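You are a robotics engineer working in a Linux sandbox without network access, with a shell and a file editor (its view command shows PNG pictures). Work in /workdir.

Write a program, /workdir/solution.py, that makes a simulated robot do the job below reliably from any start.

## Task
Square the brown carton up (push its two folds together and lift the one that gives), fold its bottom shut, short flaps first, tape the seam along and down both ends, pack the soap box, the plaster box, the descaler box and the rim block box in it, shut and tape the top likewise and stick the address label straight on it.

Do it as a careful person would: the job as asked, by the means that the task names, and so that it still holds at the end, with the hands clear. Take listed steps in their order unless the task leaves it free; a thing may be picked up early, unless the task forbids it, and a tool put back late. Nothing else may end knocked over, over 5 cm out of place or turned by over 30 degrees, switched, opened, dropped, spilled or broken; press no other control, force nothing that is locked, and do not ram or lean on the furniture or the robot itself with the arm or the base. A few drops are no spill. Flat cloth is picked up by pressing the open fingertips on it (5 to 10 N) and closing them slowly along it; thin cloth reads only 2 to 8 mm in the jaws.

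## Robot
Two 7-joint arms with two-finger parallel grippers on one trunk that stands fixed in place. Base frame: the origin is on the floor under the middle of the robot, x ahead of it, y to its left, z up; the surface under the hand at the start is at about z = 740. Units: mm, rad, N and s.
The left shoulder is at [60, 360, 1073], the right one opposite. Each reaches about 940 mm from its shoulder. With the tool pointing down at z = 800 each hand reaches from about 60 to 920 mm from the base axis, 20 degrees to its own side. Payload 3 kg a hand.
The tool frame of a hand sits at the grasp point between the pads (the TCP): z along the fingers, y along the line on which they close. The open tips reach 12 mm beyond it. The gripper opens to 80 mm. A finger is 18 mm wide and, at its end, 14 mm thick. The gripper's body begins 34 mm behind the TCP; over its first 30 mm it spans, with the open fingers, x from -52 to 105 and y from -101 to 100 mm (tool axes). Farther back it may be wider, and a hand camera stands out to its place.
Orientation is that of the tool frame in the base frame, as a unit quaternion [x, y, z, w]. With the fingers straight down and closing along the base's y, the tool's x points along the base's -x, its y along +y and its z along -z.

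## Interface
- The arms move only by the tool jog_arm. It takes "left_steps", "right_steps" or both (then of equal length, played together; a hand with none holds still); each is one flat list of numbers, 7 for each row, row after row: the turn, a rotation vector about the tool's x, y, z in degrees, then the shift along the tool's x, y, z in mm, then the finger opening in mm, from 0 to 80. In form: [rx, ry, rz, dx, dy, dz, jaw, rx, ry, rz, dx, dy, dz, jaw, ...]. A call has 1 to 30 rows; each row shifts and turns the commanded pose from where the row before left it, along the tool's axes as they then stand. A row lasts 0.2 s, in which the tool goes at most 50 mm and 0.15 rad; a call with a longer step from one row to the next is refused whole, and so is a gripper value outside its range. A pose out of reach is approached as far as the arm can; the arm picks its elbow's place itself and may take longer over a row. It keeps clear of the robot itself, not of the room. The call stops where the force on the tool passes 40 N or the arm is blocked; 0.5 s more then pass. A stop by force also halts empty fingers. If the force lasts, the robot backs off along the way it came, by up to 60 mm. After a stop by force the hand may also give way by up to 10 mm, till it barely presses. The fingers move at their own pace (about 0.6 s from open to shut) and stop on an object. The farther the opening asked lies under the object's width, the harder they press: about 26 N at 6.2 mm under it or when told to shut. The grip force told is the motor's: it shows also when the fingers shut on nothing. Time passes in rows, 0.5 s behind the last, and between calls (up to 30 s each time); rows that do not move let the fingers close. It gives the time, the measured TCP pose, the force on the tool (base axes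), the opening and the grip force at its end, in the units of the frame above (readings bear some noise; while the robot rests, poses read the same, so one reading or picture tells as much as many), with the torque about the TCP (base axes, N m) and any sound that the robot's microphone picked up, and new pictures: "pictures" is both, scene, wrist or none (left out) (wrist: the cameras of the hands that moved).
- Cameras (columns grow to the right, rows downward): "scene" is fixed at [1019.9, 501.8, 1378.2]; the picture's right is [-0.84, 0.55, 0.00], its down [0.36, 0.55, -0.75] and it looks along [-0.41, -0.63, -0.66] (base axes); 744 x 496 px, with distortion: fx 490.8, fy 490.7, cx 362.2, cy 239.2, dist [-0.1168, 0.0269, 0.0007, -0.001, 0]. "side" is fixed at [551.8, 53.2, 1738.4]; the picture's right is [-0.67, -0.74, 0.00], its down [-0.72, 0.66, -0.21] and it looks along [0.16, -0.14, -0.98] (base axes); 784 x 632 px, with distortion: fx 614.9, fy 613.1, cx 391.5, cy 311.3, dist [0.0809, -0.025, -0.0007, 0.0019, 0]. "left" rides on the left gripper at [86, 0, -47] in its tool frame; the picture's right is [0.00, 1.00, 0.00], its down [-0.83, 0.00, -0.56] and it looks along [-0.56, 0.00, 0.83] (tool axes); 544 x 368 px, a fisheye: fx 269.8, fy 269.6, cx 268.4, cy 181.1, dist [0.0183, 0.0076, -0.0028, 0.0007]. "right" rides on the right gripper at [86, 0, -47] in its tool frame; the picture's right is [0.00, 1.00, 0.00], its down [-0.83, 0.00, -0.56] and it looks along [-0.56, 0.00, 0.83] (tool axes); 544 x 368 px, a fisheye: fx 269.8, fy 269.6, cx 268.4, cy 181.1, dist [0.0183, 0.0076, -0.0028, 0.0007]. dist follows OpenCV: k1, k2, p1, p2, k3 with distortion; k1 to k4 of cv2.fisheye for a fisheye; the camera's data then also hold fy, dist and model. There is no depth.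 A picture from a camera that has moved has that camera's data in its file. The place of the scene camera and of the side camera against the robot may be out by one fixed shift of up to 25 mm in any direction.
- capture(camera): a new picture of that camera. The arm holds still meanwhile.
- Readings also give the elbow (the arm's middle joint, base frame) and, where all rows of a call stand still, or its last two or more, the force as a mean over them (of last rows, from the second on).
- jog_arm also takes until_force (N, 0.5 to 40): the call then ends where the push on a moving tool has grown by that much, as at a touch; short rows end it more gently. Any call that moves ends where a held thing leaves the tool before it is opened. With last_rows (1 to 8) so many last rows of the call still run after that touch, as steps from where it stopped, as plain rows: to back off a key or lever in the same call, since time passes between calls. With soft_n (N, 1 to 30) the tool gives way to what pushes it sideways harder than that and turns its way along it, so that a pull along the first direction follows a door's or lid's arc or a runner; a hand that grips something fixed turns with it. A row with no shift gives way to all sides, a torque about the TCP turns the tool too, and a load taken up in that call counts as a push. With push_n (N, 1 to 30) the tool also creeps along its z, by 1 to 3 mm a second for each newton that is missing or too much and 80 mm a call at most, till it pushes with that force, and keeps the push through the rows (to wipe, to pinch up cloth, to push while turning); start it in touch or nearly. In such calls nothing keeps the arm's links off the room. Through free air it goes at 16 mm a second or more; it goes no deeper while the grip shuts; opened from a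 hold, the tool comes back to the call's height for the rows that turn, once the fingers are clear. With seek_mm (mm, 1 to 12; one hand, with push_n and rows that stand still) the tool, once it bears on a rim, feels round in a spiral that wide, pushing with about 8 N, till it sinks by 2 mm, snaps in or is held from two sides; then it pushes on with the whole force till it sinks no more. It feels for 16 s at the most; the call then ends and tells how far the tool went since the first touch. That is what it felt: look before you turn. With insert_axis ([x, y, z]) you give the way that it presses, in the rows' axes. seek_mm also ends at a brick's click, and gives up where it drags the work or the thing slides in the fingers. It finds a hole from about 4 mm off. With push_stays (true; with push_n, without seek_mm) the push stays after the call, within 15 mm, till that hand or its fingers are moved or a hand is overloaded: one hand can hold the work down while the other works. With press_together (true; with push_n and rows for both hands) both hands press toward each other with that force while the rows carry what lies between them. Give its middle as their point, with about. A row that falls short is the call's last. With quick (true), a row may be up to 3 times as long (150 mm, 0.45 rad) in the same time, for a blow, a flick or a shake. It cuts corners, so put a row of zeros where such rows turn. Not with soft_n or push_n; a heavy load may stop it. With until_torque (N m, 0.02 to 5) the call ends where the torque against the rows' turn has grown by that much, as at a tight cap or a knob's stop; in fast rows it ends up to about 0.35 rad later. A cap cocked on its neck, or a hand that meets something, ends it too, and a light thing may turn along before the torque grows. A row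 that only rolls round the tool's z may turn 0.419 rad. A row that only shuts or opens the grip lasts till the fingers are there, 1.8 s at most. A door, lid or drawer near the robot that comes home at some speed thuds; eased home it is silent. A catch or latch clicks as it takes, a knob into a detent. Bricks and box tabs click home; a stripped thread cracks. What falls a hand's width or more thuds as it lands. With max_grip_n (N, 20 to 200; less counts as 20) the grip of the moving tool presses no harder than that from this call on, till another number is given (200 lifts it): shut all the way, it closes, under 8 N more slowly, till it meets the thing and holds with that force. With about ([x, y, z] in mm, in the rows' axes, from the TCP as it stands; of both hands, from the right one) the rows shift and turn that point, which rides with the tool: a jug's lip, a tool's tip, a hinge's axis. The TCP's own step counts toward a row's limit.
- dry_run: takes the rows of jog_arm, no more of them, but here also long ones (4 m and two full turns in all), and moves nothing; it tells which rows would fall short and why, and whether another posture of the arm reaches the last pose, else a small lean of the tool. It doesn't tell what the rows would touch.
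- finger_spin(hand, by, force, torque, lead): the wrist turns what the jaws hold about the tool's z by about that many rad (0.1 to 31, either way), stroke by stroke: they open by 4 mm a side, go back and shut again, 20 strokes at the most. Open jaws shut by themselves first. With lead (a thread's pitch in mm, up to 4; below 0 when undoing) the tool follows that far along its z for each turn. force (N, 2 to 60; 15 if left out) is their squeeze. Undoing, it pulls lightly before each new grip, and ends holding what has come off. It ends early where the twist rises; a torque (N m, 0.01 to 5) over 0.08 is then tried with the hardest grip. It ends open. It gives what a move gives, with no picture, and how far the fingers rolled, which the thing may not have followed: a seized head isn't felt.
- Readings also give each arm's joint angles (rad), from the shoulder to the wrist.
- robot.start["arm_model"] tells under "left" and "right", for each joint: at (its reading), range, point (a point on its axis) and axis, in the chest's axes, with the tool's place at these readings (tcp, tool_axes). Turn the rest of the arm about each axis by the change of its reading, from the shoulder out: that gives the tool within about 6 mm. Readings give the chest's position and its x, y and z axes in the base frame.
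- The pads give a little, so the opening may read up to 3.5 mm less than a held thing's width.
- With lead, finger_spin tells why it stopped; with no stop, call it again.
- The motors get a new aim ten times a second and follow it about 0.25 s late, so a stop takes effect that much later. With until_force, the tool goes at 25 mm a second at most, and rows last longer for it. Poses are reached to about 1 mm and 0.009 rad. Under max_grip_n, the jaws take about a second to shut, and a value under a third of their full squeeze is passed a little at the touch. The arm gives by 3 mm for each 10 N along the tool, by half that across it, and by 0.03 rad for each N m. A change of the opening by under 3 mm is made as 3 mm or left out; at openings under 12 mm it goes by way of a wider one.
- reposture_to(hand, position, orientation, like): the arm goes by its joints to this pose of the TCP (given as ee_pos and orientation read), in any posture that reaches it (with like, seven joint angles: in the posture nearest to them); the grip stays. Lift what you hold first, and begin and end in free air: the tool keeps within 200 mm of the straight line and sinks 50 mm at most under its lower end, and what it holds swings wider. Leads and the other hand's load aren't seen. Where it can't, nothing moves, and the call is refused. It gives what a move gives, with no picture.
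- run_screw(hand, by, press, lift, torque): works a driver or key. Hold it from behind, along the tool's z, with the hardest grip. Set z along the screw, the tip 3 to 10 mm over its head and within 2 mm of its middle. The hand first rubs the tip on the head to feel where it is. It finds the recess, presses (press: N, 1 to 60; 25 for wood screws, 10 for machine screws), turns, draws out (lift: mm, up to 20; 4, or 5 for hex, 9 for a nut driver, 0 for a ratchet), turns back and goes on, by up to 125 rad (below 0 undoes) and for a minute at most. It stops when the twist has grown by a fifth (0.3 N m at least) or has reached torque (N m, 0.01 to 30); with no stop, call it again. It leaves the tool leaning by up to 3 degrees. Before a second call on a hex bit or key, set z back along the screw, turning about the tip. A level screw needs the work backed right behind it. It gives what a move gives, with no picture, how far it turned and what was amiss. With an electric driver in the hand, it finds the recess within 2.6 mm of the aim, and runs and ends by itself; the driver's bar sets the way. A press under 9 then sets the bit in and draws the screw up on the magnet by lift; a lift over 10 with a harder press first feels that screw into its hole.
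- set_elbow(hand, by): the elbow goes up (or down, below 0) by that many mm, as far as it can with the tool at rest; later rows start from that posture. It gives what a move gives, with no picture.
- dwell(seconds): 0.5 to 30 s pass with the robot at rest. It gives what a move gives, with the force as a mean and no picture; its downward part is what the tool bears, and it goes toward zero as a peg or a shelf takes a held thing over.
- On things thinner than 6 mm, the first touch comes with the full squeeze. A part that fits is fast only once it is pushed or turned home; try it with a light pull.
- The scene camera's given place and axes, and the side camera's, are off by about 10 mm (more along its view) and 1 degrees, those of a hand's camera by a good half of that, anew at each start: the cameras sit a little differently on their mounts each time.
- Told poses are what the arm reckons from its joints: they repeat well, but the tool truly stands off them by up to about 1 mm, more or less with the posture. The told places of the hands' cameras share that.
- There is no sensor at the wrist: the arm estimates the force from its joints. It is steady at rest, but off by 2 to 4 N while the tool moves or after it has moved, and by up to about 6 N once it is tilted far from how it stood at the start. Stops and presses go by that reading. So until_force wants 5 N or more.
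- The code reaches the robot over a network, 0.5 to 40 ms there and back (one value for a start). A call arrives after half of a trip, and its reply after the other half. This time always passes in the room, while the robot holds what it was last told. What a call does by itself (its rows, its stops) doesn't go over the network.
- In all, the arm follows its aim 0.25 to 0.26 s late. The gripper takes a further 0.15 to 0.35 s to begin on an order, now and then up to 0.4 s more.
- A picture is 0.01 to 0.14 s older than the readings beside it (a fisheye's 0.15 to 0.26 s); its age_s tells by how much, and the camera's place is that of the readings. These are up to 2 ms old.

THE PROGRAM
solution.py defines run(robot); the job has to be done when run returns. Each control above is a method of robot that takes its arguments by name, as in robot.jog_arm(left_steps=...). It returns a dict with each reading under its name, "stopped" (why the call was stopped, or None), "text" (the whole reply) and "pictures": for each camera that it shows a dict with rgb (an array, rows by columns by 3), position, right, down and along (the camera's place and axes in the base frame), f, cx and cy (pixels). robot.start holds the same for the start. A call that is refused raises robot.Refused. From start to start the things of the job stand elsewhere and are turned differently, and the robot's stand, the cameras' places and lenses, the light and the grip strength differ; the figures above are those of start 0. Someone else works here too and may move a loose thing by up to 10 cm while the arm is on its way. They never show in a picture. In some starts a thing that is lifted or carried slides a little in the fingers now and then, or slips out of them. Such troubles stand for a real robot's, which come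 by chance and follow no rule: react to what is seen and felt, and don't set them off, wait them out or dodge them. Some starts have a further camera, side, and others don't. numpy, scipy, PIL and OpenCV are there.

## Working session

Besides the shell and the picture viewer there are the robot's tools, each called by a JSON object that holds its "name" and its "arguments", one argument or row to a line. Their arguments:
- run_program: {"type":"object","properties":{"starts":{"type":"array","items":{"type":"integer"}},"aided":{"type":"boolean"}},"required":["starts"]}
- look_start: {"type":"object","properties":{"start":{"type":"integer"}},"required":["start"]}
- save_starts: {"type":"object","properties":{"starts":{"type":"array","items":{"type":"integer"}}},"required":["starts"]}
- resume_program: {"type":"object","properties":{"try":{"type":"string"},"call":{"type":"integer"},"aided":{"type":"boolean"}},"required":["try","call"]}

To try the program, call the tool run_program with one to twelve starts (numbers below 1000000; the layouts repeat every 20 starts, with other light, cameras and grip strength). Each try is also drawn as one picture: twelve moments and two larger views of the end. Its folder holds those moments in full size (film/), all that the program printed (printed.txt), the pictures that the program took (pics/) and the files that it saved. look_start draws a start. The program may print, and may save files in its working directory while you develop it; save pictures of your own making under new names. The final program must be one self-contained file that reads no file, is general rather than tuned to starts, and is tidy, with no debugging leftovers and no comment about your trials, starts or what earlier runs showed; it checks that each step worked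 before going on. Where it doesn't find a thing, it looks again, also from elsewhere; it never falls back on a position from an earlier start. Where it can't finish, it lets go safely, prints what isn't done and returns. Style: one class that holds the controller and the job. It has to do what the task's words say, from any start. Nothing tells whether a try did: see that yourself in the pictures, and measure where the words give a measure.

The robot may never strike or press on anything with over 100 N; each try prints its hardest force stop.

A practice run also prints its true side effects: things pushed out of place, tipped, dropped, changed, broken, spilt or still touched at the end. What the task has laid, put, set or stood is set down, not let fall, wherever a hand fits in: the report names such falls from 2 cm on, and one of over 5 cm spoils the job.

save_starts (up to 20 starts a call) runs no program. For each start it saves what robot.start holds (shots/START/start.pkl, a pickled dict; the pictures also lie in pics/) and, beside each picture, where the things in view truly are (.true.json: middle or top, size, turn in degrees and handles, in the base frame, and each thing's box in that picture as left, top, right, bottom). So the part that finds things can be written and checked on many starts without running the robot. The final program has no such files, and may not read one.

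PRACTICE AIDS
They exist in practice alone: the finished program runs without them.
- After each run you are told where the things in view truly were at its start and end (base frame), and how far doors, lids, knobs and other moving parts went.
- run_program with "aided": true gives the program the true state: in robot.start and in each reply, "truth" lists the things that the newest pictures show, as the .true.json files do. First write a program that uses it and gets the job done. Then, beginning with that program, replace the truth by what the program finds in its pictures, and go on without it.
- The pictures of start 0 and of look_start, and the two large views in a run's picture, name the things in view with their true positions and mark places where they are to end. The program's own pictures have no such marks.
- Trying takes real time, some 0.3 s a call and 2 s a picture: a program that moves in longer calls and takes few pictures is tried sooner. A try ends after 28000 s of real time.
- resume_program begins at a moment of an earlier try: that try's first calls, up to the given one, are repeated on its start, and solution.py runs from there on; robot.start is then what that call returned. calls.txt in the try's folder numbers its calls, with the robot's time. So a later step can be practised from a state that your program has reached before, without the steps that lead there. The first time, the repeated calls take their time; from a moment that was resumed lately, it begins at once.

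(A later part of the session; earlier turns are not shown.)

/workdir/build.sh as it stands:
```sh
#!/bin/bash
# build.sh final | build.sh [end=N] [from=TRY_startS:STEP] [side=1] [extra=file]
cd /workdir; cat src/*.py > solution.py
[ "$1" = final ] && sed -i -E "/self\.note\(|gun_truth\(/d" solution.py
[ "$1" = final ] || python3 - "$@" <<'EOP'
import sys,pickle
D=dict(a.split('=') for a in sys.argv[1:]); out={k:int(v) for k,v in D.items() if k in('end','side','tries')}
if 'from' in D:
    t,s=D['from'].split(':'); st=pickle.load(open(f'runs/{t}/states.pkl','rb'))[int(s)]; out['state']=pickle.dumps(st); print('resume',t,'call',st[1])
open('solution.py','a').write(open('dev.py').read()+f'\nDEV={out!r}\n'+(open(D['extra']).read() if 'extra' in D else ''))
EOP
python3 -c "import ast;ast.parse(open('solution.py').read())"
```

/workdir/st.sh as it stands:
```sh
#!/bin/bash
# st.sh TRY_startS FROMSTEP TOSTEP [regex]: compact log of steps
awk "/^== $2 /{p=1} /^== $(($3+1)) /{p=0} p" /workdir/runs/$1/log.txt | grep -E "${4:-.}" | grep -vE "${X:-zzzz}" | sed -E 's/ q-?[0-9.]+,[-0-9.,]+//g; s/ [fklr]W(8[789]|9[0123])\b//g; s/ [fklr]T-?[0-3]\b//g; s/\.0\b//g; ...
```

{"name": "resume_program", "arguments": {
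  "try": "129_start443",
  "call": 335,
  "aided": true
}}

```text
start 443: the program ran to its end; ended at 855 s after 72 calls; force stops 0; side effects: none; picture: runs/130_start443/film.png
truly, at the start (base frame, mm): brown carton middle [738.0, -201.0, 742.0], turned -91.0 degrees; soap box middle [785.0, 3.0, 755.0], turned -68.0 degrees; brown carton inside top [693.0, -201.0, 828.0], turned -91.0 degrees; plaster box middle [767.0, 138.0, 753.0], turned -103.0 degrees; descaler box middle [666.0, 27.0, 757.0], turned -90.0 degrees; rim block box middle [640.0, 200.0, 756.0], turned -115.0 degrees; address label middle [895.0, 99.0, 815.0], turned -88.0 degrees; brown carton back bottom flap middle [641.0, -370.0, 752.0], turned to 0.0 degrees (shut 90.0, open 0.0); brown carton front bottom flap middle [644.0, -200.0, 742.0], turned to 0.0 degrees (shut 90.0, open 0.0); brown carton left bottom flap middle [648.0, -165.0, 749.0], turned to 0.0 degrees (shut 90.0, open 0.0); brown carton back wall middle [734.0, -371.0, 752.0], turned to 178.0 degrees (shut 90.0, open 0.0); brown carton right bottom flap middle [644.0, -405.0, 745.0], turned to -0.0 degrees (shut 90.0, open 0.0); brown carton left wall middle [738.0, -166.0, 749.0], turned to 2.0 degrees (shut 90.0, open 0.0); brown carton right wall middle [734.0, -407.0, 745.0], turned to 2.0 degrees (shut 90.0, open 0.0); brown carton back top flap middle [828.0, -373.0, 752.0], turned to 0.0 degrees (shut 90.0, open 0.0); brown carton front top flap middle [831.0, -203.0, 742.0], turned to 0.0 degrees (shut 90.0, open 0.0)
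truly, at the end (base frame, mm): brown carton middle [704.0, -98.0, 792.0], turned -19.0 degrees; soap box middle [672.0, -206.0, 819.0], turned -108.0 degrees; plaster box middle [670.0, -206.0, 791.0], turned -108.0 degrees; descaler box middle [670.0, -206.0, 761.0], turned -108.0 degrees; rim block box middle [755.0, -234.0, 763.0], turned -109.0 degrees; address label middle [895.0, 99.0, 815.0], turned -88.0 degrees; brown carton back top flap middle [653.0, -263.0, 886.0], turned to 0.7 degrees (shut 90.0, open 0.0); brown carton front top flap middle [704.0, -97.0, 886.0], turned to -1.4 degrees (shut 90.0, open 0.0); brown carton left top flap middle [563.0, -141.0, 882.0], turned to 0.0 degrees (shut 90.0, open 0.0); brown carton back wall middle [652.0, -264.0, 792.0], turned to 91.9 degrees (shut 90.0, open 0.0); brown carton right top flap middle [793.0, -220.0, 882.0], turned to 1.2 degrees (shut 90.0, open 0.0); brown carton left wall middle [563.0, -141.0, 792.0], turned to 88.1 degrees (shut 90.0, open 0.0); brown carton back bottom flap middle [667.0, -223.0, 742.0], turned to 90.1 degrees (shut 90.0, open 0.0); brown carton right wall middle [793.0, -221.0, 792.0], turned to 88.1 degrees (shut 90.0, open 0.0); red tape gun middle [789.0, -586.0, 769.0], turned 9.0 degrees; brown carton left bottom flap middle [604.0, -154.0, 746.0], turned to 89.8 degrees (shut 90.0, open 0.0)
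truly, parts that move: brown carton back bottom flap turns from 90 (shut) to 0 (open) degrees: 0 at the start, -0.8 to 90.3 on the way, 90.1 at the end; brown carton front bottom flap turns from 90 (shut) to 0 (open) degrees: 0 at the start, -0.4 to 90.3 on the way, 90.1 at the end; brown carton left bottom flap turns from 90 (shut) to 0 (open) degrees: 0 at the start, 0 to 126.2 on the way, 89.8 at the end; brown carton back wall turns from 90 (shut) to 0 (open) degrees: 178 at the start, 53.6 to 178 on the way, 91.9 at the end; brown carton right bottom flap turns from 90 (shut) to 0 (open) degrees: -0 at the start, -0 to 136.1 on the way, 89.8 at the end; brown carton left wall turns from 90 (shut) to 0 (open) degrees: 2 at the start, 2 to 126.4 on the way, 88.1 at the end; brown carton right wall turns from 90 (shut) to 0 (open) degrees: 2 at the start, 2 to 126.4 on the way, 88.1 at the end; brown carton back top flap turns from 90 (shut) to 0 (open) degrees: 0 at the start, -1.3 to 1.7 on the way, 0.7 at the end
```

```bash
cd /workdir; W=190 ./st.sh 130_start443 9 9 "stroke|NOTE|let_down|FIT.*purple|TROUBLE" | cut -c1-170 | head -50; ls runs/130_start443/pics | grep png | tr '\n' ' '
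```

```text
  FIT1 find_level purple 809.3,-70.7,111.4 q0.40 soap box=819,-87,755/-68 
  FIT2 find_level purple 808.8,-62.4,105.6 q0.35 soap box=819,-87,755/-68 
  FIT3 find_level purple 786.8,-50.9,112.6 q0.30 soap box=819,-87,755/-68 
  FIT5 find_level purple 816.3,-89,111.7 q0.66 soap box=819,-87,755/-68 
  FIT6 find_level purple 808.4,-74.9,115.5 q0.48 soap box=819,-87,755/-68 
  FIT7 find_level purple 787.3,-52.4,112.1 q0.12 soap box=819,-87,755/-68 
  NOTE room soap box -81.5
  NOTE leaning -5.2 0.1,-0.6,-0.8 0,0.8,-0.6
346 stroke |l 804,-67,987 F-2,1,-1 w0 fB90 rB90 h-20 c=638,-132.5
347 let_down |l 805,-66,852 F-1,1,-1 w0 fB90 kB90 rB90 h-20 c=638,-132.5
348 let_down |l 804,-67,796 F-1,0,-1 w0 fB90 kB90 rB90 h-20 c=638,-132.5
349 stroke STOP:row 8 (left hand): changed by as much as was asked|l 805,-66,786 F-3,1,1 w0 fB90 kB90 rB90 h-20 c=638,-132.5
350 stroke |l 782,77,786 F-1,0,6 w0 fB90 kB90 lB90 rB90 h-20 c=638,-132.5
351 stroke |l 775,116,786 F1,-2,7 w0 fB90 kB90 lB90 rB90 h-20 c=638,-132.5
352 stroke |l 774,118,1002 F-1,1,-1 w0 fB90 kB90 lB90 rB90 h-20 c=638,-132.5
  FIT9 find_level purple 786.4,94.5,111.8 q0.82 soap box=788,96,755/-68 
  NOTE room soap box -17.7
  NOTE leaning 20 0.4,0,-0.9 -0,1,-0
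358 stroke |l 795,96,984 F-3,1,-0 w0 fB90 kB90 rB90 h-20 c=638,-132.5
359 let_down |l 795,95,850 F-1,-1,1 w0 fB90 lB90 rB90 h-20 c=638,-132.5
360 let_down |l 794,95,796 F-2,-1,1 w0 fB90 lB90 rB90 h-20 c=638,-132.5
361 stroke STOP:row 8 (left hand): changed by as much as was asked|l 794,94,786 F-1,0,1 w0 fB90 lB90 rB90 h-20 c=638,-132.5
362 stroke |l 715,94,786 F0,0,3 w0 fB90 lB90 rB90 h-20 c=638,-132.5
363 stroke |l 714,95,1005 F-1,-1,0 w0 fB90 lB90 rB90 h-20 c=638,-132.5
  FIT11 find_level purple 717.4,95,137.6 q0.91 soap box=718,97,755/-42 
  NOTE room soap box 19.3
370 let_down |l 718,94,835 F-0,0,1 w74 fB90 lB90 rB90 h-20 c=638,-132.5
371 let_down |l 719,94,830 F-0,0,1 w74 fB90 lB90 rB90 h-20
  FIT13 take_box purple 717.3,94.9,137.7 q0.93 soap box=718,97,755/-42 
373 let_down |l 718,94,765 F-1,0,1 w74 fB90 kB90 lB90 rB90 h-20
381 let_down |l 631,-157,849 F-0,-0,-1 w54 fB90 kB90 lB90 rB90 h-20 c=638,-132.5
  FIT16 see_inside purple 630.6,-156.8,70.2 q0.68 soap box=632,-155,819/-110 
  NOTE packed soap box 2.9,-30.2 0.7
387_left.png 389_left.png 392_left.png 394_left.png 405_left.png 407_left.png 416_left.png 418_left.png 424_left.png 431_right.png 438_left.png 438_right.png 447_left.png 447_right.png 458_left.png 458_right.png 461_scene.png 
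```

```bash
cd /workdir; ./build.sh final; cp solution.py final_131.py; diff final_129.py solution.py; awk 'length>120' solution.py
```

```text
533c533
< LEANING = {'left': leanings((15, 25), range(0, -121, -15), range(-150, 31, 15)),
---
> LEANING = {'left': leanings((15, 25, 35), range(0, -121, -15), range(-150, 31, 15)),
644,645c644,645
<     def stroke(self, hand, point, shifts, others, newtons=6):
<         """Press the shut fingers on a point of a thing's top and take that through these shifts.
---
>     def stroke(self, hand, points, shifts, others, newtons=6):
>         """Press the shut fingers on a thing's top and take that through these shifts.
647c647
<         The hand leans so as to keep clear of the other parts.
---
>         The hand leans so as to keep clear of the other parts, and takes the first point at which it can.
650c650
<             return min(20, *(arm_room(hand, moved(pose, shift), others) for shift in [0, *shifts]))
---
>             return min(20, *(arm_room(hand, moved(pose, shift), around) for shift in [0, *shifts]))
652c652,656
<         pose = max((pressing(point, axes) for axes in LEANING[hand]), key=room)
---
>         around = [*others, (TABLE, (self.table - 20) * Z, np.eye(3))]
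>         for point in points:
>             pose = max((pressing(point, axes) for axes in LEANING[hand]), key=room)
>             if room(pose) > 2:
>                 break
1064c1068
<                 self.stroke('right', top + 17 * way, tipping(way, top[2] - self.table), around, 9)
---
>                 self.stroke('right', [top + 17 * way], tipping(way, top[2] - self.table), around, 9)
1069c1073
<                 self.stroke('right', roll + vec(-15, 0, 24), shifts, around, 13)
---
>                 self.stroke('right', [roll + vec(-15, 0, 24)], shifts, around, 13)
1088c1092,1093
<         if share < 0.5 or norm((close - place) * (0.5, 1, 1)) > 6:
---
>         _, aside, turned = (close - place) @ rot(Z, place[2])
>         if share < 0.5 or math.hypot(aside, turned) > 6:
1413,1419c1418,1421
<         """Press the shut fingers on a box and slide it to the nearest spot where it can be taken."""
<         def free(shift, spare):
<             places = [box + part * np.r_[shift, 0, 0, 0] for part in np.linspace(0, 1, 6)]
<             if places[-1][0] < 630 or arm_room('left', self.over_box(places[-1], 0), others) < spare:
<                 return False
<             gaps = [gap(self.box_parts(place), others) for place in places]
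<             return min(gaps) >= min(8, gaps[0])
---
>         """Press the shut fingers on a box and slide it to the nearest spot where it can be taken, or else inward."""
>         def clear(shift):
>             gaps = [gap(self.box_parts(box + part * np.r_[shift, 0, 0, 0]), others) for part in np.linspace(0, 1, 6)]
>             return box[0] + shift[0] >= 630 and min(gaps) >= min(8, gaps[0])
1420a1423,1424
>         top, axes = vec(*box[:2], self.table + box[5]), rot(Z, box[2])
>         inward = SHOULDER['left'] - top
1422c1426,1428
<         shift = next((shift for spare in (14, 5) for shift in shifts if free(shift, spare)), None)
---
>         rooms = [arm_room('left', moved(self.over_box(box, 0), shift), others) for shift in shifts]
>         choices = [shift for spare in (14, 5) for shift, room in zip(shifts, rooms) if room >= spare]
>         shift = next(filter(clear, choices + sorted(shifts, key=lambda shift: -shift @ inward)), None)
1425c1431,1432
<         self.stroke('left', vec(*box[:2], self.table + box[5]), [shift], others)
---
>         corner = top + axes @ (np.sign(inward @ axes) * np.r_[box[3:5] / 2 - 13, 0])
>         self.stroke('left', [top, corner], [shift], others)
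1435c1442
<         self.stroke('left', edge, tipping(way, box[5]), others)
---
>         self.stroke('left', [edge], tipping(way, box[5]), others)
```

{"name": "run_program", "arguments": {
  "starts": [500,501,502,503,504,505,506,507,508,521,523,524]
}}

```text
start 500: the program ran to its end; ended at 1015 s after 473 calls; force stops 0; side effects: none; picture: runs/131_start500/film.png
truly, at the start (base frame, mm): brown carton middle [680.0, -180.0, 742.0], turned -81.0 degrees; soap box middle [728.0, 57.0, 755.0], turned -89.0 degrees; brown carton inside top [636.0, -187.0, 828.0], turned -81.0 degrees; plaster box middle [777.0, 214.0, 753.0], turned -114.0 degrees; descaler box middle [619.0, 26.0, 757.0], turned -101.0 degrees; rim block box middle [644.0, 204.0, 756.0], turned -86.0 degrees; address label middle [892.0, 103.0, 815.0], turned -102.0 degrees; brown carton front bottom flap middle [588.0, -195.0, 742.0], turned to 0.0 degrees (shut 90.0, open 0.0); brown carton left bottom flap middle [586.0, -160.0, 749.0], turned to 0.0 degrees (shut 90.0, open 0.0); brown carton back bottom flap middle [614.0, -363.0, 752.0], turned to 0.0 degrees (shut 90.0, open 0.0); brown carton left wall middle [675.0, -146.0, 749.0], turned to 2.0 degrees (shut 90.0, open 0.0); brown carton back wall middle [707.0, -348.0, 752.0], turned to 178.0 degrees (shut 90.0, open 0.0); brown carton left top flap middle [763.0, -131.0, 749.0], turned to 0.0 degrees (shut 90.0, open 0.0); brown carton front top flap middle [773.0, -166.0, 742.0], turned to 0.0 degrees (shut 90.0, open 0.0); brown carton back top flap middle [800.0, -333.0, 752.0], turned to 0.0 degrees (shut 90.0, open 0.0); label feeder middle [917.0, 97.0, 777.0], turned -102.0 degrees
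truly, at the end (base frame, mm): brown carton middle [702.0, -99.0, 792.0], turned -19.0 degrees; soap box middle [669.0, -207.0, 818.0], turned -109.0 degrees; brown carton inside top [674.0, -181.0, 748.0], turned -19.0 degrees; plaster box middle [668.0, -207.0, 790.0], turned -109.0 degrees; descaler box middle [667.0, -207.0, 760.0], turned -109.0 degrees; rim block box middle [751.0, -239.0, 763.0], turned -109.0 degrees; address label middle [694.0, -140.0, 845.0], turned -109.0 degrees; brown carton back top flap middle [665.0, -224.0, 843.0], turned to 90.2 degrees (shut 90.0, open 0.0); brown carton back wall middle [651.0, -265.0, 792.0], turned to 92.1 degrees (shut 90.0, open 0.0); brown carton front top flap middle [688.0, -139.0, 843.0], turned to 90.2 degrees (shut 90.0, open 0.0); brown carton left top flap middle [603.0, -155.0, 839.0], turned to 90.0 degrees (shut 90.0, open 0.0); brown carton right top flap middle [750.0, -209.0, 839.0], turned to 90.0 degrees (shut 90.0, open 0.0); brown carton left wall middle [561.0, -142.0, 792.0], turned to 87.9 degrees (shut 90.0, open 0.0); brown carton back bottom flap middle [665.0, -224.0, 742.0], turned to 90.0 degrees (shut 90.0, open 0.0); brown carton right wall middle [792.0, -221.0, 792.0], turned to 87.9 degrees (shut 90.0, open 0.0); red tape gun middle [783.0, -583.0, 769.0], turned 9.0 degrees
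truly, parts that move: brown carton front bottom flap turns from 90 (shut) to 0 (open) degrees: 0 at the start, -0.2 to 90.3 on the way, 90 at the end; brown carton left bottom flap turns from 90 (shut) to 0 (open) degrees: 0 at the start, 0 to 128.3 on the way, 89.7 at the end; brown carton back bottom flap turns from 90 (shut) to 0 (open) degrees: 0 at the start, -0.8 to 90.3 on the way, 90 at the end; brown carton left wall turns from 90 (shut) to 0 (open) degrees: 2 at the start, 2 to 126.4 on the way, 87.9 at the end; brown carton back wall turns from 90 (shut) to 0 (open) degrees: 178 at the start, 53.6 to 178 on the way, 92.1 at the end; brown carton left top flap turns from 90 (shut) to 0 (open) degrees: 0 at the start, 0 to 134.7 on the way, 90 at the end; brown carton front top flap turns from 90 (shut) to 0 (open) degrees: 0 at the start, -1.3 to 90.3 on the way, 90.2 at the end; brown carton back top flap turns from 90 (shut) to 0 (open) degrees: 0 at the start, -1.5 to 90.3 on the way, 90.2 at the end
The job is done.

start 501: the program ran to its end; ended at 1076 s after 497 calls; force stops 0; side effects: none; picture: runs/131_start501/film.png
truly, at the start (base frame, mm): brown carton middle [718.0, -209.0, 742.0], turned -72.0 degrees; soap box middle [816.0, 4.0, 755.0], turned -110.0 degrees; brown carton inside top [675.0, -223.0, 828.0], turned -72.0 degrees; plaster box middle [777.0, 166.0, 753.0], turned -106.0 degrees; descaler box middle [682.0, 33.0, 757.0], turned -87.0 degrees; rim block box middle [655.0, 186.0, 756.0], turned -81.0 degrees; address label middle [916.0, 106.0, 815.0], turned -103.0 degrees; brown carton front bottom flap middle [628.0, -238.0, 742.0], turned to 0.0 degrees (shut 90.0, open 0.0); brown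 carton left bottom flap middle [621.0, -203.0, 749.0], turned to 0.0 degrees (shut 90.0, open 0.0); brown carton back bottom flap middle [679.0, -400.0, 752.0], turned to 0.0 degrees (shut 90.0, open 0.0); brown carton left wall middle [707.0, -176.0, 749.0], turned to 2.0 degrees (shut 90.0, open 0.0); brown carton back wall middle [769.0, -371.0, 752.0], turned to 178.0 degrees (shut 90.0, open 0.0); label feeder middle [942.0, 100.0, 777.0], turned -103.0 degrees; brown carton left top flap middle [793.0, -149.0, 749.0], turned to 0.0 degrees (shut 90.0, open 0.0); brown carton front top flap middle [807.0, -181.0, 742.0], turned to 0.0 degrees (shut 90.0, open 0.0); brown carton back top flap middle [858.0, -343.0, 752.0], turned to 0.0 degrees (shut 90.0, open 0.0)
truly, at the end (base frame, mm): brown carton middle [704.0, -98.0, 792.0], turned -19.0 degrees; soap box middle [667.0, -204.0, 818.0], turned -109.0 degrees; brown carton inside top [676.0, -180.0, 748.0], turned -19.0 degrees; plaster box middle [667.0, -206.0, 790.0], turned -109.0 degrees; descaler box middle [666.0, -206.0, 760.0], turned -109.0 degrees; rim block box middle [750.0, -236.0, 763.0], turned -110.0 degrees; address label middle [690.0, -138.0, 845.0], turned -108.0 degrees; brown carton back top flap middle [663.0, -222.0, 843.0], turned to 90.2 degrees (shut 90.0, open 0.0); brown carton back wall middle [649.0, -263.0, 792.0], turned to 90.7 degrees (shut 90.0, open 0.0); brown carton front top flap middle [690.0, -139.0, 843.0], turned to 90.3 degrees (shut 90.0, open 0.0); brown carton left top flap middle [602.0, -155.0, 839.0], turned to 90.0 degrees (shut 90.0, open 0.0); brown carton right top flap middle [751.0, -206.0, 839.0], turned to 90.0 degrees (shut 90.0, open 0.0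); brown carton left wall middle [561.0, -141.0, 792.0], turned to 89.3 degrees (shut 90.0, open 0.0); brown carton back bottom flap middle [663.0, -222.0, 742.0], turned to 90.0 degrees (shut 90.0, open 0.0); brown carton right wall middle [792.0, -220.0, 792.0], turned to 89.3 degrees (shut 90.0, open 0.0); red tape gun middle [794.0, -580.0, 769.0], turned 11.0 degrees
truly, parts that move: brown carton front bottom flap turns from 90 (shut) to 0 (open) degrees: 0 at the start, -1 to 90.3 on the way, 90 at the end; brown carton left bottom flap turns from 90 (shut) to 0 (open) degrees: 0 at the start, 0 to 126.1 on the way, 89.7 at the end; brown carton back bottom flap turns from 90 (shut) to 0 (open) degrees: 0 at the start, -1.6 to 90.3 on the way, 90 at the end; brown carton left wall turns from 90 (shut) to 0 (open) degrees: 2 at the start, 2 to 126.7 on the way, 89.3 at the end; brown carton back wall turns from 90 (shut) to 0 (open) degrees: 178 at the start, 53.3 to 178 on the way, 90.7 at the end; brown carton left top flap turns from 90 (shut) to 0 (open) degrees: 0 at the start, 0 to 134.3 on the way, 90 at the end; brown carton front top flap turns from 90 (shut) to 0 (open) degrees: 0 at the start, -2 to 90.3 on the way, 90.3 at the end; brown carton back top flap turns from 90 (shut) to 0 (open) degrees: 0 at the start, -1.4 to 90.3 on the way, 90.2 at the end
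The job is done.

start 502: the program ran to its end; ended at 1030 s after 472 calls; force stops 0; side effects: none; picture: runs/131_start502/film.png
truly, at the start (base frame, mm): brown carton middle [685.0, -168.0, 742.0], turned -74.0 degrees; soap box middle [763.0, 38.0, 755.0], turned -92.0 degrees; brown carton inside top [642.0, -181.0, 828.0], turned -74.0 degrees; plaster box middle [769.0, 169.0, 753.0], turned -94.0 degrees; descaler box middle [665.0, 27.0, 757.0], turned -92.0 degrees; rim block box middle [687.0, 199.0, 756.0], turned -78.0 degrees; address label middle [855.0, 139.0, 815.0], turned -94.0 degrees; brown carton front bottom flap middle [594.0, -194.0, 742.0], turned to 0.0 degrees (shut 90.0, open 0.0); brown carton left bottom flap middle [588.0, -160.0, 749.0], turned to 0.0 degrees (shut 90.0, open 0.0); brown carton back bottom flap middle [642.0, -358.0, 752.0], turned to 0.0 degrees (shut 90.0, open 0.0); brown carton left wall middle [675.0, -135.0, 749.0], turned to 2.0 degrees (shut 90.0, open 0.0); brown carton right bottom flap middle [655.0, -390.0, 745.0], turned to -0.0 degrees (shut 90.0, open 0.0); brown carton back wall middle [732.0, -332.0, 752.0], turned to 178.0 degrees (shut 90.0, open 0.0); brown carton right wall middle [742.0, -366.0, 745.0], turned to 2.0 degrees (shut 90.0, open 0.0); brown carton left top flap middle [761.0, -110.0, 749.0], turned to 0.0 degrees (shut 90.0, open 0.0); brown carton front top flap middle [775.0, -142.0, 742.0], turned to 0.0 degrees (shut 90.0, open 0.0)
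truly, at the end (base frame, mm): brown carton middle [699.0, -98.0, 792.0], turned -18.0 degrees; soap box middle [664.0, -206.0, 818.0], turned -109.0 degrees; brown carton inside top [672.0, -180.0, 748.0], turned -18.0 degrees; plaster box middle [663.0, -207.0, 790.0], turned -109.0 degrees; descaler box middle [664.0, -207.0, 760.0], turned -109.0 degrees; rim block box middle [746.0, -235.0, 763.0], turned -109.0 degrees; address label middle [688.0, -138.0, 845.0], turned -108.0 degrees; brown carton back top flap middle [662.0, -223.0, 843.0], turned to 90.2 degrees (shut 90.0, open 0.0); brown carton back wall middle [648.0, -264.0, 792.0], turned to 91.6 degrees (shut 90.0, open 0.0); brown carton front top flap middle [685.0, -139.0, 843.0], turned to 90.3 degrees (shut 90.0, open 0.0); brown carton left top flap middle [599.0, -155.0, 839.0], turned to 90.0 degrees (shut 90.0, open 0.0); brown carton right top flap middle [748.0, -207.0, 839.0], turned to 90.0 degrees (shut 90.0, open 0.0); brown carton left wall middle [558.0, -143.0, 792.0], turned to 88.4 degrees (shut 90.0, open 0.0); brown carton back bottom flap middle [662.0, -223.0, 742.0], turned to 90.0 degrees (shut 90.0, open 0.0); brown carton right wall middle [789.0, -220.0, 792.0], turned to 88.4 degrees (shut 90.0, open 0.0); red tape gun middle [790.0, -586.0, 769.0], turned 10.0 degrees
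truly, parts that move: brown carton front bottom flap turns from 90 (shut) to 0 (open) degrees: 0 at the start, -0.1 to 90.3 on the way, 90 at the end; brown carton left bottom flap turns from 90 (shut) to 0 (open) degrees: 0 at the start, 0 to 130.1 on the way, 89.7 at the end; brown carton back bottom flap turns from 90 (shut) to 0 (open) degrees: 0 at the start, -1.3 to 90.3 on the way, 90 at the end; brown carton left wall turns from 90 (shut) to 0 (open) degrees: 2 at the start, 2 to 126.5 on the way, 88.4 at the end; brown carton right bottom flap turns from 90 (shut) to 0 (open) degrees: -0 at the start, -0 to 137.2 on the way, 89.7 at the end; brown carton back wall turns from 90 (shut) to 0 (open) degrees: 178 at the start, 53.5 to 178 on the way, 91.6 at the end; brown carton right wall turns from 90 (shut) to 0 (open) degrees: 2 at the start, 2 to 126.5 on the way, 88.4 at the end; brown carton left top flap turns from 90 (shut) to 0 (open) degrees: 0 at the start, 0 to 135.5 on the way, 90 at the end
The job is done.

start 503: the program ran to its end; ended at 1068 s after 482 calls; force stops 0; side effects: none; picture: runs/131_start503/film.png
truly, at the start (base frame, mm): brown carton middle [738.0, -201.0, 742.0], turned -91.0 degrees; soap box middle [785.0, 3.0, 755.0], turned -68.0 degrees; brown carton inside top [693.0, -201.0, 828.0], turned -91.0 degrees; plaster box middle [767.0, 138.0, 753.0], turned -103.0 degrees; descaler box middle [666.0, 27.0, 757.0], turned -90.0 degrees; rim block box middle [640.0, 200.0, 756.0], turned -115.0 degrees; address label middle [895.0, 99.0, 815.0], turned -88.0 degrees; brown carton back bottom flap middle [641.0, -370.0, 752.0], turned to 0.0 degrees (shut 90.0, open 0.0); brown carton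 right bottom flap middle [644.0, -405.0, 745.0], turned to -0.0 degrees (shut 90.0, open 0.0); brown carton front bottom flap middle [644.0, -200.0, 742.0], turned to 0.0 degrees (shut 90.0, open 0.0); brown carton left bottom flap middle [648.0, -165.0, 749.0], turned to 0.0 degrees (shut 90.0, open 0.0); brown carton back wall middle [734.0, -371.0, 752.0], turned to 178.0 degrees (shut 90.0, open 0.0); brown carton right wall middle [734.0, -407.0, 745.0], turned to 2.0 degrees (shut 90.0, open 0.0); brown carton left wall middle [738.0, -166.0, 749.0], turned to 2.0 degrees (shut 90.0, open 0.0); label feeder middle [921.0, 100.0, 777.0], turned -88.0 degrees
truly, at the end (base frame, mm): brown carton middle [700.0, -98.0, 792.0], turned -19.0 degrees; soap box middle [663.0, -204.0, 818.0], turned -109.0 degrees; brown carton inside top [672.0, -180.0, 748.0], turned -19.0 degrees; plaster box middle [664.0, -205.0, 790.0], turned -109.0 degrees; descaler box middle [664.0, -204.0, 760.0], turned -109.0 degrees; rim block box middle [747.0, -234.0, 763.0], turned -110.0 degrees; address label middle [686.0, -137.0, 845.0], turned -108.0 degrees; brown carton back top flap middle [660.0, -222.0, 843.0], turned to 90.2 degrees (shut 90.0, open 0.0); brown carton back wall middle [646.0, -263.0, 792.0], turned to 90.8 degrees (shut 90.0, open 0.0); brown carton front top flap middle [686.0, -139.0, 843.0], turned to 90.3 degrees (shut 90.0, open 0.0); brown carton left top flap middle [599.0, -155.0, 839.0], turned to 90.0 degrees (shut 90.0, open 0.0); brown carton right top flap middle [747.0, -206.0, 839.0], turned to 90.0 degrees (shut 90.0, open 0.0); brown carton left wall middle [558.0, -141.0, 792.0], turned to 89.2 degrees (shut 90.0, open 0.0); brown carton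 back bottom flap middle [660.0, -222.0, 742.0], turned to 90.0 degrees (shut 90.0, open 0.0); brown carton right wall middle [788.0, -220.0, 792.0], turned to 89.2 degrees (shut 90.0, open 0.0); red tape gun middle [789.0, -589.0, 769.0], turned 9.0 degrees
truly, parts that move: brown carton back bottom flap turns from 90 (shut) to 0 (open) degrees: 0 at the start, -1.5 to 90.3 on the way, 90 at the end; brown carton right bottom flap turns from 90 (shut) to 0 (open) degrees: -0 at the start, -0 to 137 on the way, 89.7 at the end; brown carton front bottom flap turns from 90 (shut) to 0 (open) degrees: 0 at the start, -0.9 to 90.3 on the way, 90 at the end; brown carton left bottom flap turns from 90 (shut) to 0 (open) degrees: 0 at the start, 0 to 127.6 on the way, 89.7 at the end; brown carton back wall turns from 90 (shut) to 0 (open) degrees: 178 at the start, 53.2 to 178 on the way, 90.8 at the end; brown carton right wall turns from 90 (shut) to 0 (open) degrees: 2 at the start, 2 to 126.8 on the way, 89.2 at the end; brown carton left wall turns from 90 (shut) to 0 (open) degrees: 2 at the start, 2 to 126.8 on the way, 89.2 at the end; brown carton back top flap turns from 90 (shut) to 0 (open) degrees: 0 at the start, -1.4 to 90.3 on the way, 90.2 at the end
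The job is done.

start 504: the program ran to its end; ended at 1059 s after 493 calls; force stops 0; side effects: none; picture: runs/131_start504/film.png
truly, at the start (base frame, mm): brown carton middle [705.0, -167.0, 742.0], turned -78.0 degrees; soap box middle [725.0, 38.0, 755.0], turned -60.0 degrees; brown carton inside top [661.0, -176.0, 828.0], turned -78.0 degrees; plaster box middle [792.0, 183.0, 753.0], turned -109.0 degrees; descaler box middle [621.0, 26.0, 757.0], turned -116.0 degrees; rim block box middle [675.0, 163.0, 756.0], turned -75.0 degrees; address label middle [895.0, 44.0, 815.0], turned -108.0 degrees; brown carton front bottom flap middle [613.0, -186.0, 742.0], turned to 0.0 degrees (shut 90.0, open 0.0); brown carton left bottom flap middle [609.0, -151.0, 749.0], turned to 0.0 degrees (shut 90.0, open 0.0); brown carton back bottom flap middle [649.0, -353.0, 752.0], turned to 0.0 degrees (shut 90.0, open 0.0); brown carton left wall middle [697.0, -132.0, 749.0], turned to 2.0 degrees (shut 90.0, open 0.0); brown carton back wall middle [741.0, -333.0, 752.0], turned to 178.0 degrees (shut 90.0, open 0.0); brown carton left top flap middle [785.0, -113.0, 749.0], turned to 0.0 degrees (shut 90.0, open 0.0); brown carton front top flap middle [796.0, -147.0, 742.0], turned to 0.0 degrees (shut 90.0, open 0.0); brown carton back top flap middle [832.0, -313.0, 752.0], turned to 0.0 degrees (shut 90.0, open 0.0)
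truly, at the end (base frame, mm): brown carton middle [699.0, -99.0, 792.0], turned -19.0 degrees; soap box middle [664.0, -204.0, 818.0], turned -110.0 degrees; brown carton inside top [671.0, -181.0, 748.0], turned -19.0 degrees; plaster box middle [664.0, -206.0, 790.0], turned -110.0 degrees; descaler box middle [661.0, -206.0, 760.0], turned -109.0 degrees; rim block box middle [746.0, -236.0, 763.0], turned -110.0 degrees; address label middle [684.0, -137.0, 845.0], turned -108.0 degrees; brown carton back top flap middle [659.0, -223.0, 843.0], turned to 90.2 degrees (shut 90.0, open 0.0); brown carton back wall middle [645.0, -264.0, 792.0], turned to 90.7 degrees (shut 90.0, open 0.0); brown carton front top flap middle [685.0, -140.0, 843.0], turned to 90.2 degrees (shut 90.0, open 0.0); brown carton left top flap middle [598.0, -156.0, 839.0], turned to 90.0 degrees (shut 90.0, open 0.0); brown carton right top flap middle [747.0, -207.0, 839.0], turned to 90.0 degrees (shut 90.0, open 0.0); brown carton left wall middle [557.0, -143.0, 792.0], turned to 89.3 degrees (shut 90.0, open 0.0); brown carton back bottom flap middle [659.0, -223.0, 742.0], turned to 90.0 degrees (shut 90.0, open 0.0); brown carton right wall middle [788.0, -220.0, 792.0], turned to 89.3 degrees (shut 90.0, open 0.0); red tape gun middle [796.0, -579.0, 769.0], turned 10.0 degrees
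truly, parts that move: brown carton front bottom flap turns from 90 (shut) to 0 (open) degrees: 0 at the start, -1.5 to 90.3 on the way, 90 at the end; brown carton left bottom flap turns from 90 (shut) to 0 (open) degrees: 0 at the start, 0 to 131.4 on the way, 89.7 at the end; brown carton back bottom flap turns from 90 (shut) to 0 (open) degrees: 0 at the start, -1.5 to 90.3 on the way, 90 at the end; brown carton left wall turns from 90 (shut) to 0 (open) degrees: 2 at the start, 2 to 126.7 on the way, 89.3 at the end; brown carton back wall turns from 90 (shut) to 0 (open) degrees: 178 at the start, 53.3 to 178 on the way, 90.7 at the end; brown carton left top flap turns from 90 (shut) to 0 (open) degrees: 0 at the start, 0 to 133.4 on the way, 90 at the end; brown carton front top flap turns from 90 (shut) to 0 (open) degrees: 0 at the start, -3 to 90.3 on the way, 90.2 at the end; brown carton back top flap turns from 90 (shut) to 0 (open) degrees: 0 at the start, -2.4 to 90.3 on the way, 90.2 at the end
Trouble: the rim block box is not between the fingers
The job is done.

start 505: the program ran to its end; ended at 1005 s after 471 calls; force stops 0; side effects: none; picture: runs/131_start505/film.png
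truly, at the start (base frame, mm): brown carton middle [751.0, -165.0, 742.0], turned -107.0 degrees; soap box middle [765.0, 46.0, 755.0], turned -81.0 degrees; brown carton inside top [708.0, -152.0, 828.0], turned -107.0 degrees; plaster box middle [757.0, 210.0, 753.0], turned -95.0 degrees; descaler box middle [644.0, 52.0, 757.0], turned -124.0 degrees; rim block box middle [666.0, 182.0, 756.0], turned -79.0 degrees; address label middle [883.0, 73.0, 815.0], turned -61.0 degrees; brown carton back bottom flap middle [612.0, -300.0, 752.0], turned to 0.0 degrees (shut 90.0, open 0.0); brown carton right bottom flap middle [605.0, -334.0, 745.0], turned to -0.0 degrees (shut 90.0, open 0.0); brown carton back wall middle [702.0, -327.0, 752.0], turned to 178.0 degrees (shut 90.0, open 0.0); brown carton front bottom flap middle [661.0, -137.0, 742.0], turned to 0.0 degrees (shut 90.0, open 0.0); brown carton back top flap middle [791.0, -354.0, 752.0], turned to 0.0 degrees (shut 90.0, open 0.0); brown carton left bottom flap middle [675.0, -105.0, 749.0], turned to 0.0 degrees (shut 90.0, open 0.0); brown carton left wall middle [761.0, -131.0, 749.0], turned to 2.0 degrees (shut 90.0, open 0.0); brown carton front top flap middle [841.0, -192.0, 742.0], turned to 0.0 degrees (shut 90.0, open 0.0); brown carton left top flap middle [847.0, -157.0, 749.0], turned to 0.0 degrees (shut 90.0, open 0.0)
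truly, at the end (base frame, mm): brown carton middle [710.0, -103.0, 792.0], turned -20.0 degrees; soap box middle [669.0, -208.0, 818.0], turned -111.0 degrees; brown carton inside top [680.0, -185.0, 748.0], turned -20.0 degrees; plaster box middle [669.0, -208.0, 790.0], turned -111.0 degrees; descaler box middle [668.0, -209.0, 760.0], turned -110.0 degrees; address label middle [696.0, -144.0, 845.0], turned -111.0 degrees; brown carton back top flap middle [666.0, -226.0, 843.0], turned to 90.2 degrees (shut 90.0, open 0.0); brown carton back wall middle [651.0, -267.0, 792.0], turned to 90.7 degrees (shut 90.0, open 0.0); brown carton left top flap middle [607.0, -157.0, 839.0], turned to 90.0 degrees (shut 90.0, open 0.0); brown carton front top flap middle [695.0, -144.0, 843.0], turned to 90.3 degrees (shut 90.0, open 0.0); brown carton right top flap middle [754.0, -213.0, 839.0], turned to 90.0 degrees (shut 90.0, open 0.0); brown carton left wall middle [566.0, -143.0, 792.0], turned to 89.3 degrees (shut 90.0, open 0.0); brown carton back bottom flap middle [666.0, -226.0, 742.0], turned to 90.0 degrees (shut 90.0, open 0.0); brown carton right wall middle [795.0, -228.0, 792.0], turned to 89.3 degrees (shut 90.0, open 0.0); red tape gun middle [794.0, -581.0, 769.0], turned 11.0 degrees; brown carton left bottom flap middle [607.0, -157.0, 745.0], turned to 89.7 degrees (shut 90.0, open 0.0)
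truly, parts that move: brown carton back bottom flap turns from 90 (shut) to 0 (open) degrees: 0 at the start, 0 to 90.3 on the way, 90 at the end; brown carton right bottom flap turns from 90 (shut) to 0 (open) degrees: -0 at the start, -0 to 137.5 on the way, 89.9 at the end; brown carton back wall turns from 90 (shut) to 0 (open) degrees: 178 at the start, 53.4 to 178 on the way, 90.7 at the end; brown carton front bottom flap turns from 90 (shut) to 0 (open) degrees: 0 at the start, -0.5 to 90.3 on the way, 90 at the end; brown carton back top flap turns from 90 (shut) to 0 (open) degrees: 0 at the start, -1.5 to 90.3 on the way, 90.2 at the end; brown carton left bottom flap turns from 90 (shut) to 0 (open) degrees: 0 at the start, 0 to 126.7 on the way, 89.7 at the end; brown carton left wall turns from 90 (shut) to 0 (open) degrees: 2 at the start, 2 to 126.6 on the way, 89.3 at the end; brown carton front top flap turns from 90 (shut) to 0 (open) degrees: 0 at the start, -1.5 to 90.3 on the way, 90.3 at the end
The job is done.

start 506: the program ran to its end; ended at 1033 s after 478 calls; force stops 1, the hardest at 40 N; side effects: none; picture: runs/131_start506/film.png
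truly, at the start (base frame, mm): brown carton middle [759.0, -212.0, 742.0], turned -95.0 degrees; soap box middle [704.0, 48.0, 755.0], turned -94.0 degrees; brown carton inside top [715.0, -208.0, 828.0], turned -95.0 degrees; plaster box middle [789.0, 116.0, 753.0], turned -88.0 degrees; descaler box middle [613.0, 24.0, 757.0], turned -91.0 degrees; rim block box middle [670.0, 204.0, 756.0], turned -65.0 degrees; address label middle [897.0, 140.0, 815.0], turned -66.0 degrees; brown carton back bottom flap middle [650.0, -372.0, 752.0], turned to 0.0 degrees (shut 90.0, open 0.0); brown carton front bottom flap middle [666.0, -203.0, 742.0], turned to 0.0 degrees (shut 90.0, open 0.0); brown carton left bottom flap middle [673.0, -169.0, 749.0], turned to 0.0 degrees (shut 90.0, open 0.0); brown carton right bottom flap middle [650.0, -408.0, 745.0], turned to -0.0 degrees (shut 90.0, open 0.0); brown carton back wall middle [743.0, -381.0, 752.0], turned to 178.0 degrees (shut 90.0, open 0.0); brown carton left wall middle [762.0, -177.0, 749.0], turned to 2.0 degrees (shut 90.0, open 0.0); brown carton back top flap middle [836.0, -390.0, 752.0], turned to 0.0 degrees (shut 90.0, open 0.0); brown carton front top flap middle [852.0, -221.0, 742.0], turned to 0.0 degrees (shut 90.0, open 0.0); brown carton left top flap middle [852.0, -186.0, 749.0], turned to 0.0 degrees (shut 90.0, open 0.0)
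truly, at the end (base frame, mm): brown carton middle [702.0, -98.0, 792.0], turned -19.0 degrees; soap box middle [667.0, -204.0, 818.0], turned -108.0 degrees; brown carton inside top [674.0, -180.0, 748.0], turned -19.0 degrees; plaster box middle [664.0, -206.0, 790.0], turned -109.0 degrees; descaler box middle [665.0, -207.0, 760.0], turned -108.0 degrees; rim block box middle [747.0, -234.0, 763.0], turned -110.0 degrees; address label middle [690.0, -138.0, 845.0], turned -108.0 degrees; brown carton back top flap middle [664.0, -222.0, 843.0], turned to 90.2 degrees (shut 90.0, open 0.0); brown carton back wall middle [650.0, -263.0, 792.0], turned to 91.6 degrees (shut 90.0, open 0.0); brown carton front top flap middle [688.0, -138.0, 843.0], turned to 90.2 degrees (shut 90.0, open 0.0); brown carton left top flap middle [602.0, -154.0, 839.0], turned to 90.0 degrees (shut 90.0, open 0.0); brown carton right top flap middle [750.0, -207.0, 839.0], turned to 90.0 degrees (shut 90.0, open 0.0); brown carton left wall middle [561.0, -141.0, 792.0], turned to 88.4 degrees (shut 90.0, open 0.0); brown carton back bottom flap middle [664.0, -222.0, 742.0], turned to 90.0 degrees (shut 90.0, open 0.0); brown carton right wall middle [791.0, -220.0, 792.0], turned to 88.4 degrees (shut 90.0, open 0.0); red tape gun middle [786.0, -582.0, 769.0], turned 11.0 degrees
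truly, parts that move: brown carton back bottom flap turns from 90 (shut) to 0 (open) degrees: 0 at the start, -0.1 to 90.3 on the way, 90 at the end; brown carton front bottom flap turns from 90 (shut) to 0 (open) degrees: 0 at the start, -0.5 to 90.3 on the way, 90 at the end; brown carton left bottom flap turns from 90 (shut) to 0 (open) degrees: 0 at the start, 0 to 126.5 on the way, 89.7 at the end; brown carton right bottom flap turns from 90 (shut) to 0 (open) degrees: -0 at the start, -0 to 138.2 on the way, 89.8 at the end; brown carton back wall turns from 90 (shut) to 0 (open) degrees: 178 at the start, 53.7 to 178 on the way, 91.6 at the end; brown carton left wall turns from 90 (shut) to 0 (open) degrees: 2 at the start, 2 to 126.3 on the way, 88.4 at the end; brown carton back top flap turns from 90 (shut) to 0 (open) degrees: 0 at the start, -1.3 to 90.3 on the way, 90.2 at the end; brown carton front top flap turns from 90 (shut) to 0 (open) degrees: 0 at the start, -1.7 to 90.3 on the way, 90.2 at the end
The job is done.

start 507: the program ran to its end; ended at 1045 s after 490 calls; force stops 0; side effects: none; picture: runs/131_start507/film.png
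truly, at the start (base frame, mm): brown carton middle [737.0, -208.0, 742.0], turned -106.0 degrees; soap box middle [791.0, 51.0, 755.0], turned -98.0 degrees; brown carton inside top [694.0, -196.0, 828.0], turned -106.0 degrees; plaster box middle [790.0, 188.0, 753.0], turned -75.0 degrees; descaler box middle [669.0, 31.0, 757.0], turned -85.0 degrees; rim block box middle [675.0, 164.0, 756.0], turned -102.0 degrees; address label middle [912.0, 109.0, 815.0], turned -54.0 degrees; brown carton back bottom flap middle [599.0, -345.0, 752.0], turned to 0.0 degrees (shut 90.0, open 0.0); brown carton right bottom flap middle [593.0, -380.0, 745.0], turned to -0.0 degrees (shut 90.0, open 0.0); brown carton front bottom flap middle [647.0, -182.0, 742.0], turned to 0.0 degrees (shut 90.0, open 0.0); brown carton left bottom flap middle [661.0, -150.0, 749.0], turned to 0.0 degrees (shut 90.0, open 0.0); brown carton back wall middle [690.0, -372.0, 752.0], turned to 178.0 degrees (shut 90.0, open 0.0); brown carton right wall middle [680.0, -405.0, 745.0], turned to 2.0 degrees (shut 90.0, open 0.0); label feeder middle [933.0, 124.0, 777.0], turned -54.0 degrees; brown carton left wall middle [747.0, -175.0, 749.0], turned to 2.0 degrees (shut 90.0, open 0.0)
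truly, at the end (base frame, mm): brown carton middle [705.0, -99.0, 792.0], turned -19.0 degrees; soap box middle [666.0, -205.0, 818.0], turned -110.0 degrees; brown carton inside top [677.0, -181.0, 748.0], turned -19.0 degrees; plaster box middle [667.0, -205.0, 790.0], turned -110.0 degrees; descaler box middle [666.0, -206.0, 760.0], turned -109.0 degrees; rim block box middle [751.0, -235.0, 763.0], turned -110.0 degrees; address label middle [693.0, -139.0, 845.0], turned -109.0 degrees; brown carton back top flap middle [664.0, -223.0, 843.0], turned to 90.2 degrees (shut 90.0, open 0.0); brown carton back wall middle [649.0, -264.0, 792.0], turned to 90.7 degrees (shut 90.0, open 0.0); brown carton front top flap middle [691.0, -140.0, 843.0], turned to 90.2 degrees (shut 90.0, open 0.0); brown carton left top flap middle [603.0, -155.0, 839.0], turned to 90.0 degrees (shut 90.0, open 0.0); brown carton right top flap middle [751.0, -208.0, 839.0], turned to 90.0 degrees (shut 90.0, open 0.0); brown carton left wall middle [562.0, -141.0, 792.0], turned to 89.3 degrees (shut 90.0, open 0.0); brown carton back bottom flap middle [664.0, -223.0, 742.0], turned to 90.0 degrees (shut 90.0, open 0.0); brown carton right wall middle [792.0, -222.0, 792.0], turned to 89.3 degrees (shut 90.0, open 0.0); red tape gun middle [785.0, -589.0, 769.0], turned 9.0 degrees
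truly, parts that move: brown carton back bottom flap turns from 90 (shut) to 0 (open) degrees: 0 at the start, -0.9 to 90.3 on the way, 90 at the end; brown carton right bottom flap turns from 90 (shut) to 0 (open) degrees: -0 at the start, -0.1 to 139.2 on the way, 89.7 at the end; brown carton front bottom flap turns from 90 (shut) to 0 (open) degrees: 0 at the start, -0.3 to 90.3 on the way, 90 at the end; brown carton left bottom flap turns from 90 (shut) to 0 (open) degrees: 0 at the start, 0 to 127.8 on the way, 89.7 at the end; brown carton back wall turns from 90 (shut) to 0 (open) degrees: 178 at the start, 53.1 to 178 on the way, 90.7 at the end; brown carton right wall turns from 90 (shut) to 0 (open) degrees: 2 at the start, 2 to 126.9 on the way, 89.3 at the end; brown carton left wall turns from 90 (shut) to 0 (open) degrees: 2 at the start, 2 to 126.9 on the way, 89.3 at the end; brown carton right top flap turns from 90 (shut) to 0 (open) degrees: -0 at the start, -0 to 133.5 on the way, 90 at the end
Trouble: stopped in row 5 (left hand): the held thing left the tool; the commanded pose is now the measured one
The job is done.

start 508: the program ran to its end; ended at 1057 s after 503 calls; force stops 1, the hardest at 40 N; side effects: supplies label is still touched; picture: runs/131_start508/film.png
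truly, at the start (base frame, mm): brown carton middle [760.0, -165.0, 742.0], turned -90.0 degrees; soap box middle [770.0, 40.0, 755.0], turned -87.0 degrees; brown carton inside top [715.0, -165.0, 828.0], turned -90.0 degrees; plaster box middle [770.0, 165.0, 753.0], turned -94.0 degrees; descaler box middle [675.0, 40.0, 757.0], turned -92.0 degrees; rim block box middle [675.0, 165.0, 756.0], turned -85.0 degrees; address label middle [895.0, 70.0, 815.0], turned -90.0 degrees; brown carton back bottom flap middle [666.0, -335.0, 752.0], turned to 0.0 degrees (shut 90.0, open 0.0); brown carton right bottom flap middle [670.0, -370.0, 745.0], turned to -0.0 degrees (shut 90.0, open 0.0); brown carton front bottom flap middle [666.0, -165.0, 742.0], turned to 0.0 degrees (shut 90.0, open 0.0); brown carton back wall middle [760.0, -335.0, 752.0], turned to 178.0 degrees (shut 90.0, open 0.0); brown carton left bottom flap middle [670.0, -130.0, 749.0], turned to 0.0 degrees (shut 90.0, open 0.0); brown carton right wall middle [760.0, -370.0, 745.0], turned to 2.0 degrees (shut 90.0, open 0.0); brown carton left wall middle [760.0, -130.0, 749.0], turned to 2.0 degrees (shut 90.0, open 0.0); brown carton back top flap middle [854.0, -335.0, 752.0], turned to 0.0 degrees (shut 90.0, open 0.0); brown carton right top flap middle [850.0, -370.0, 745.0], turned to -0.0 degrees (shut 90.0, open 0.0)
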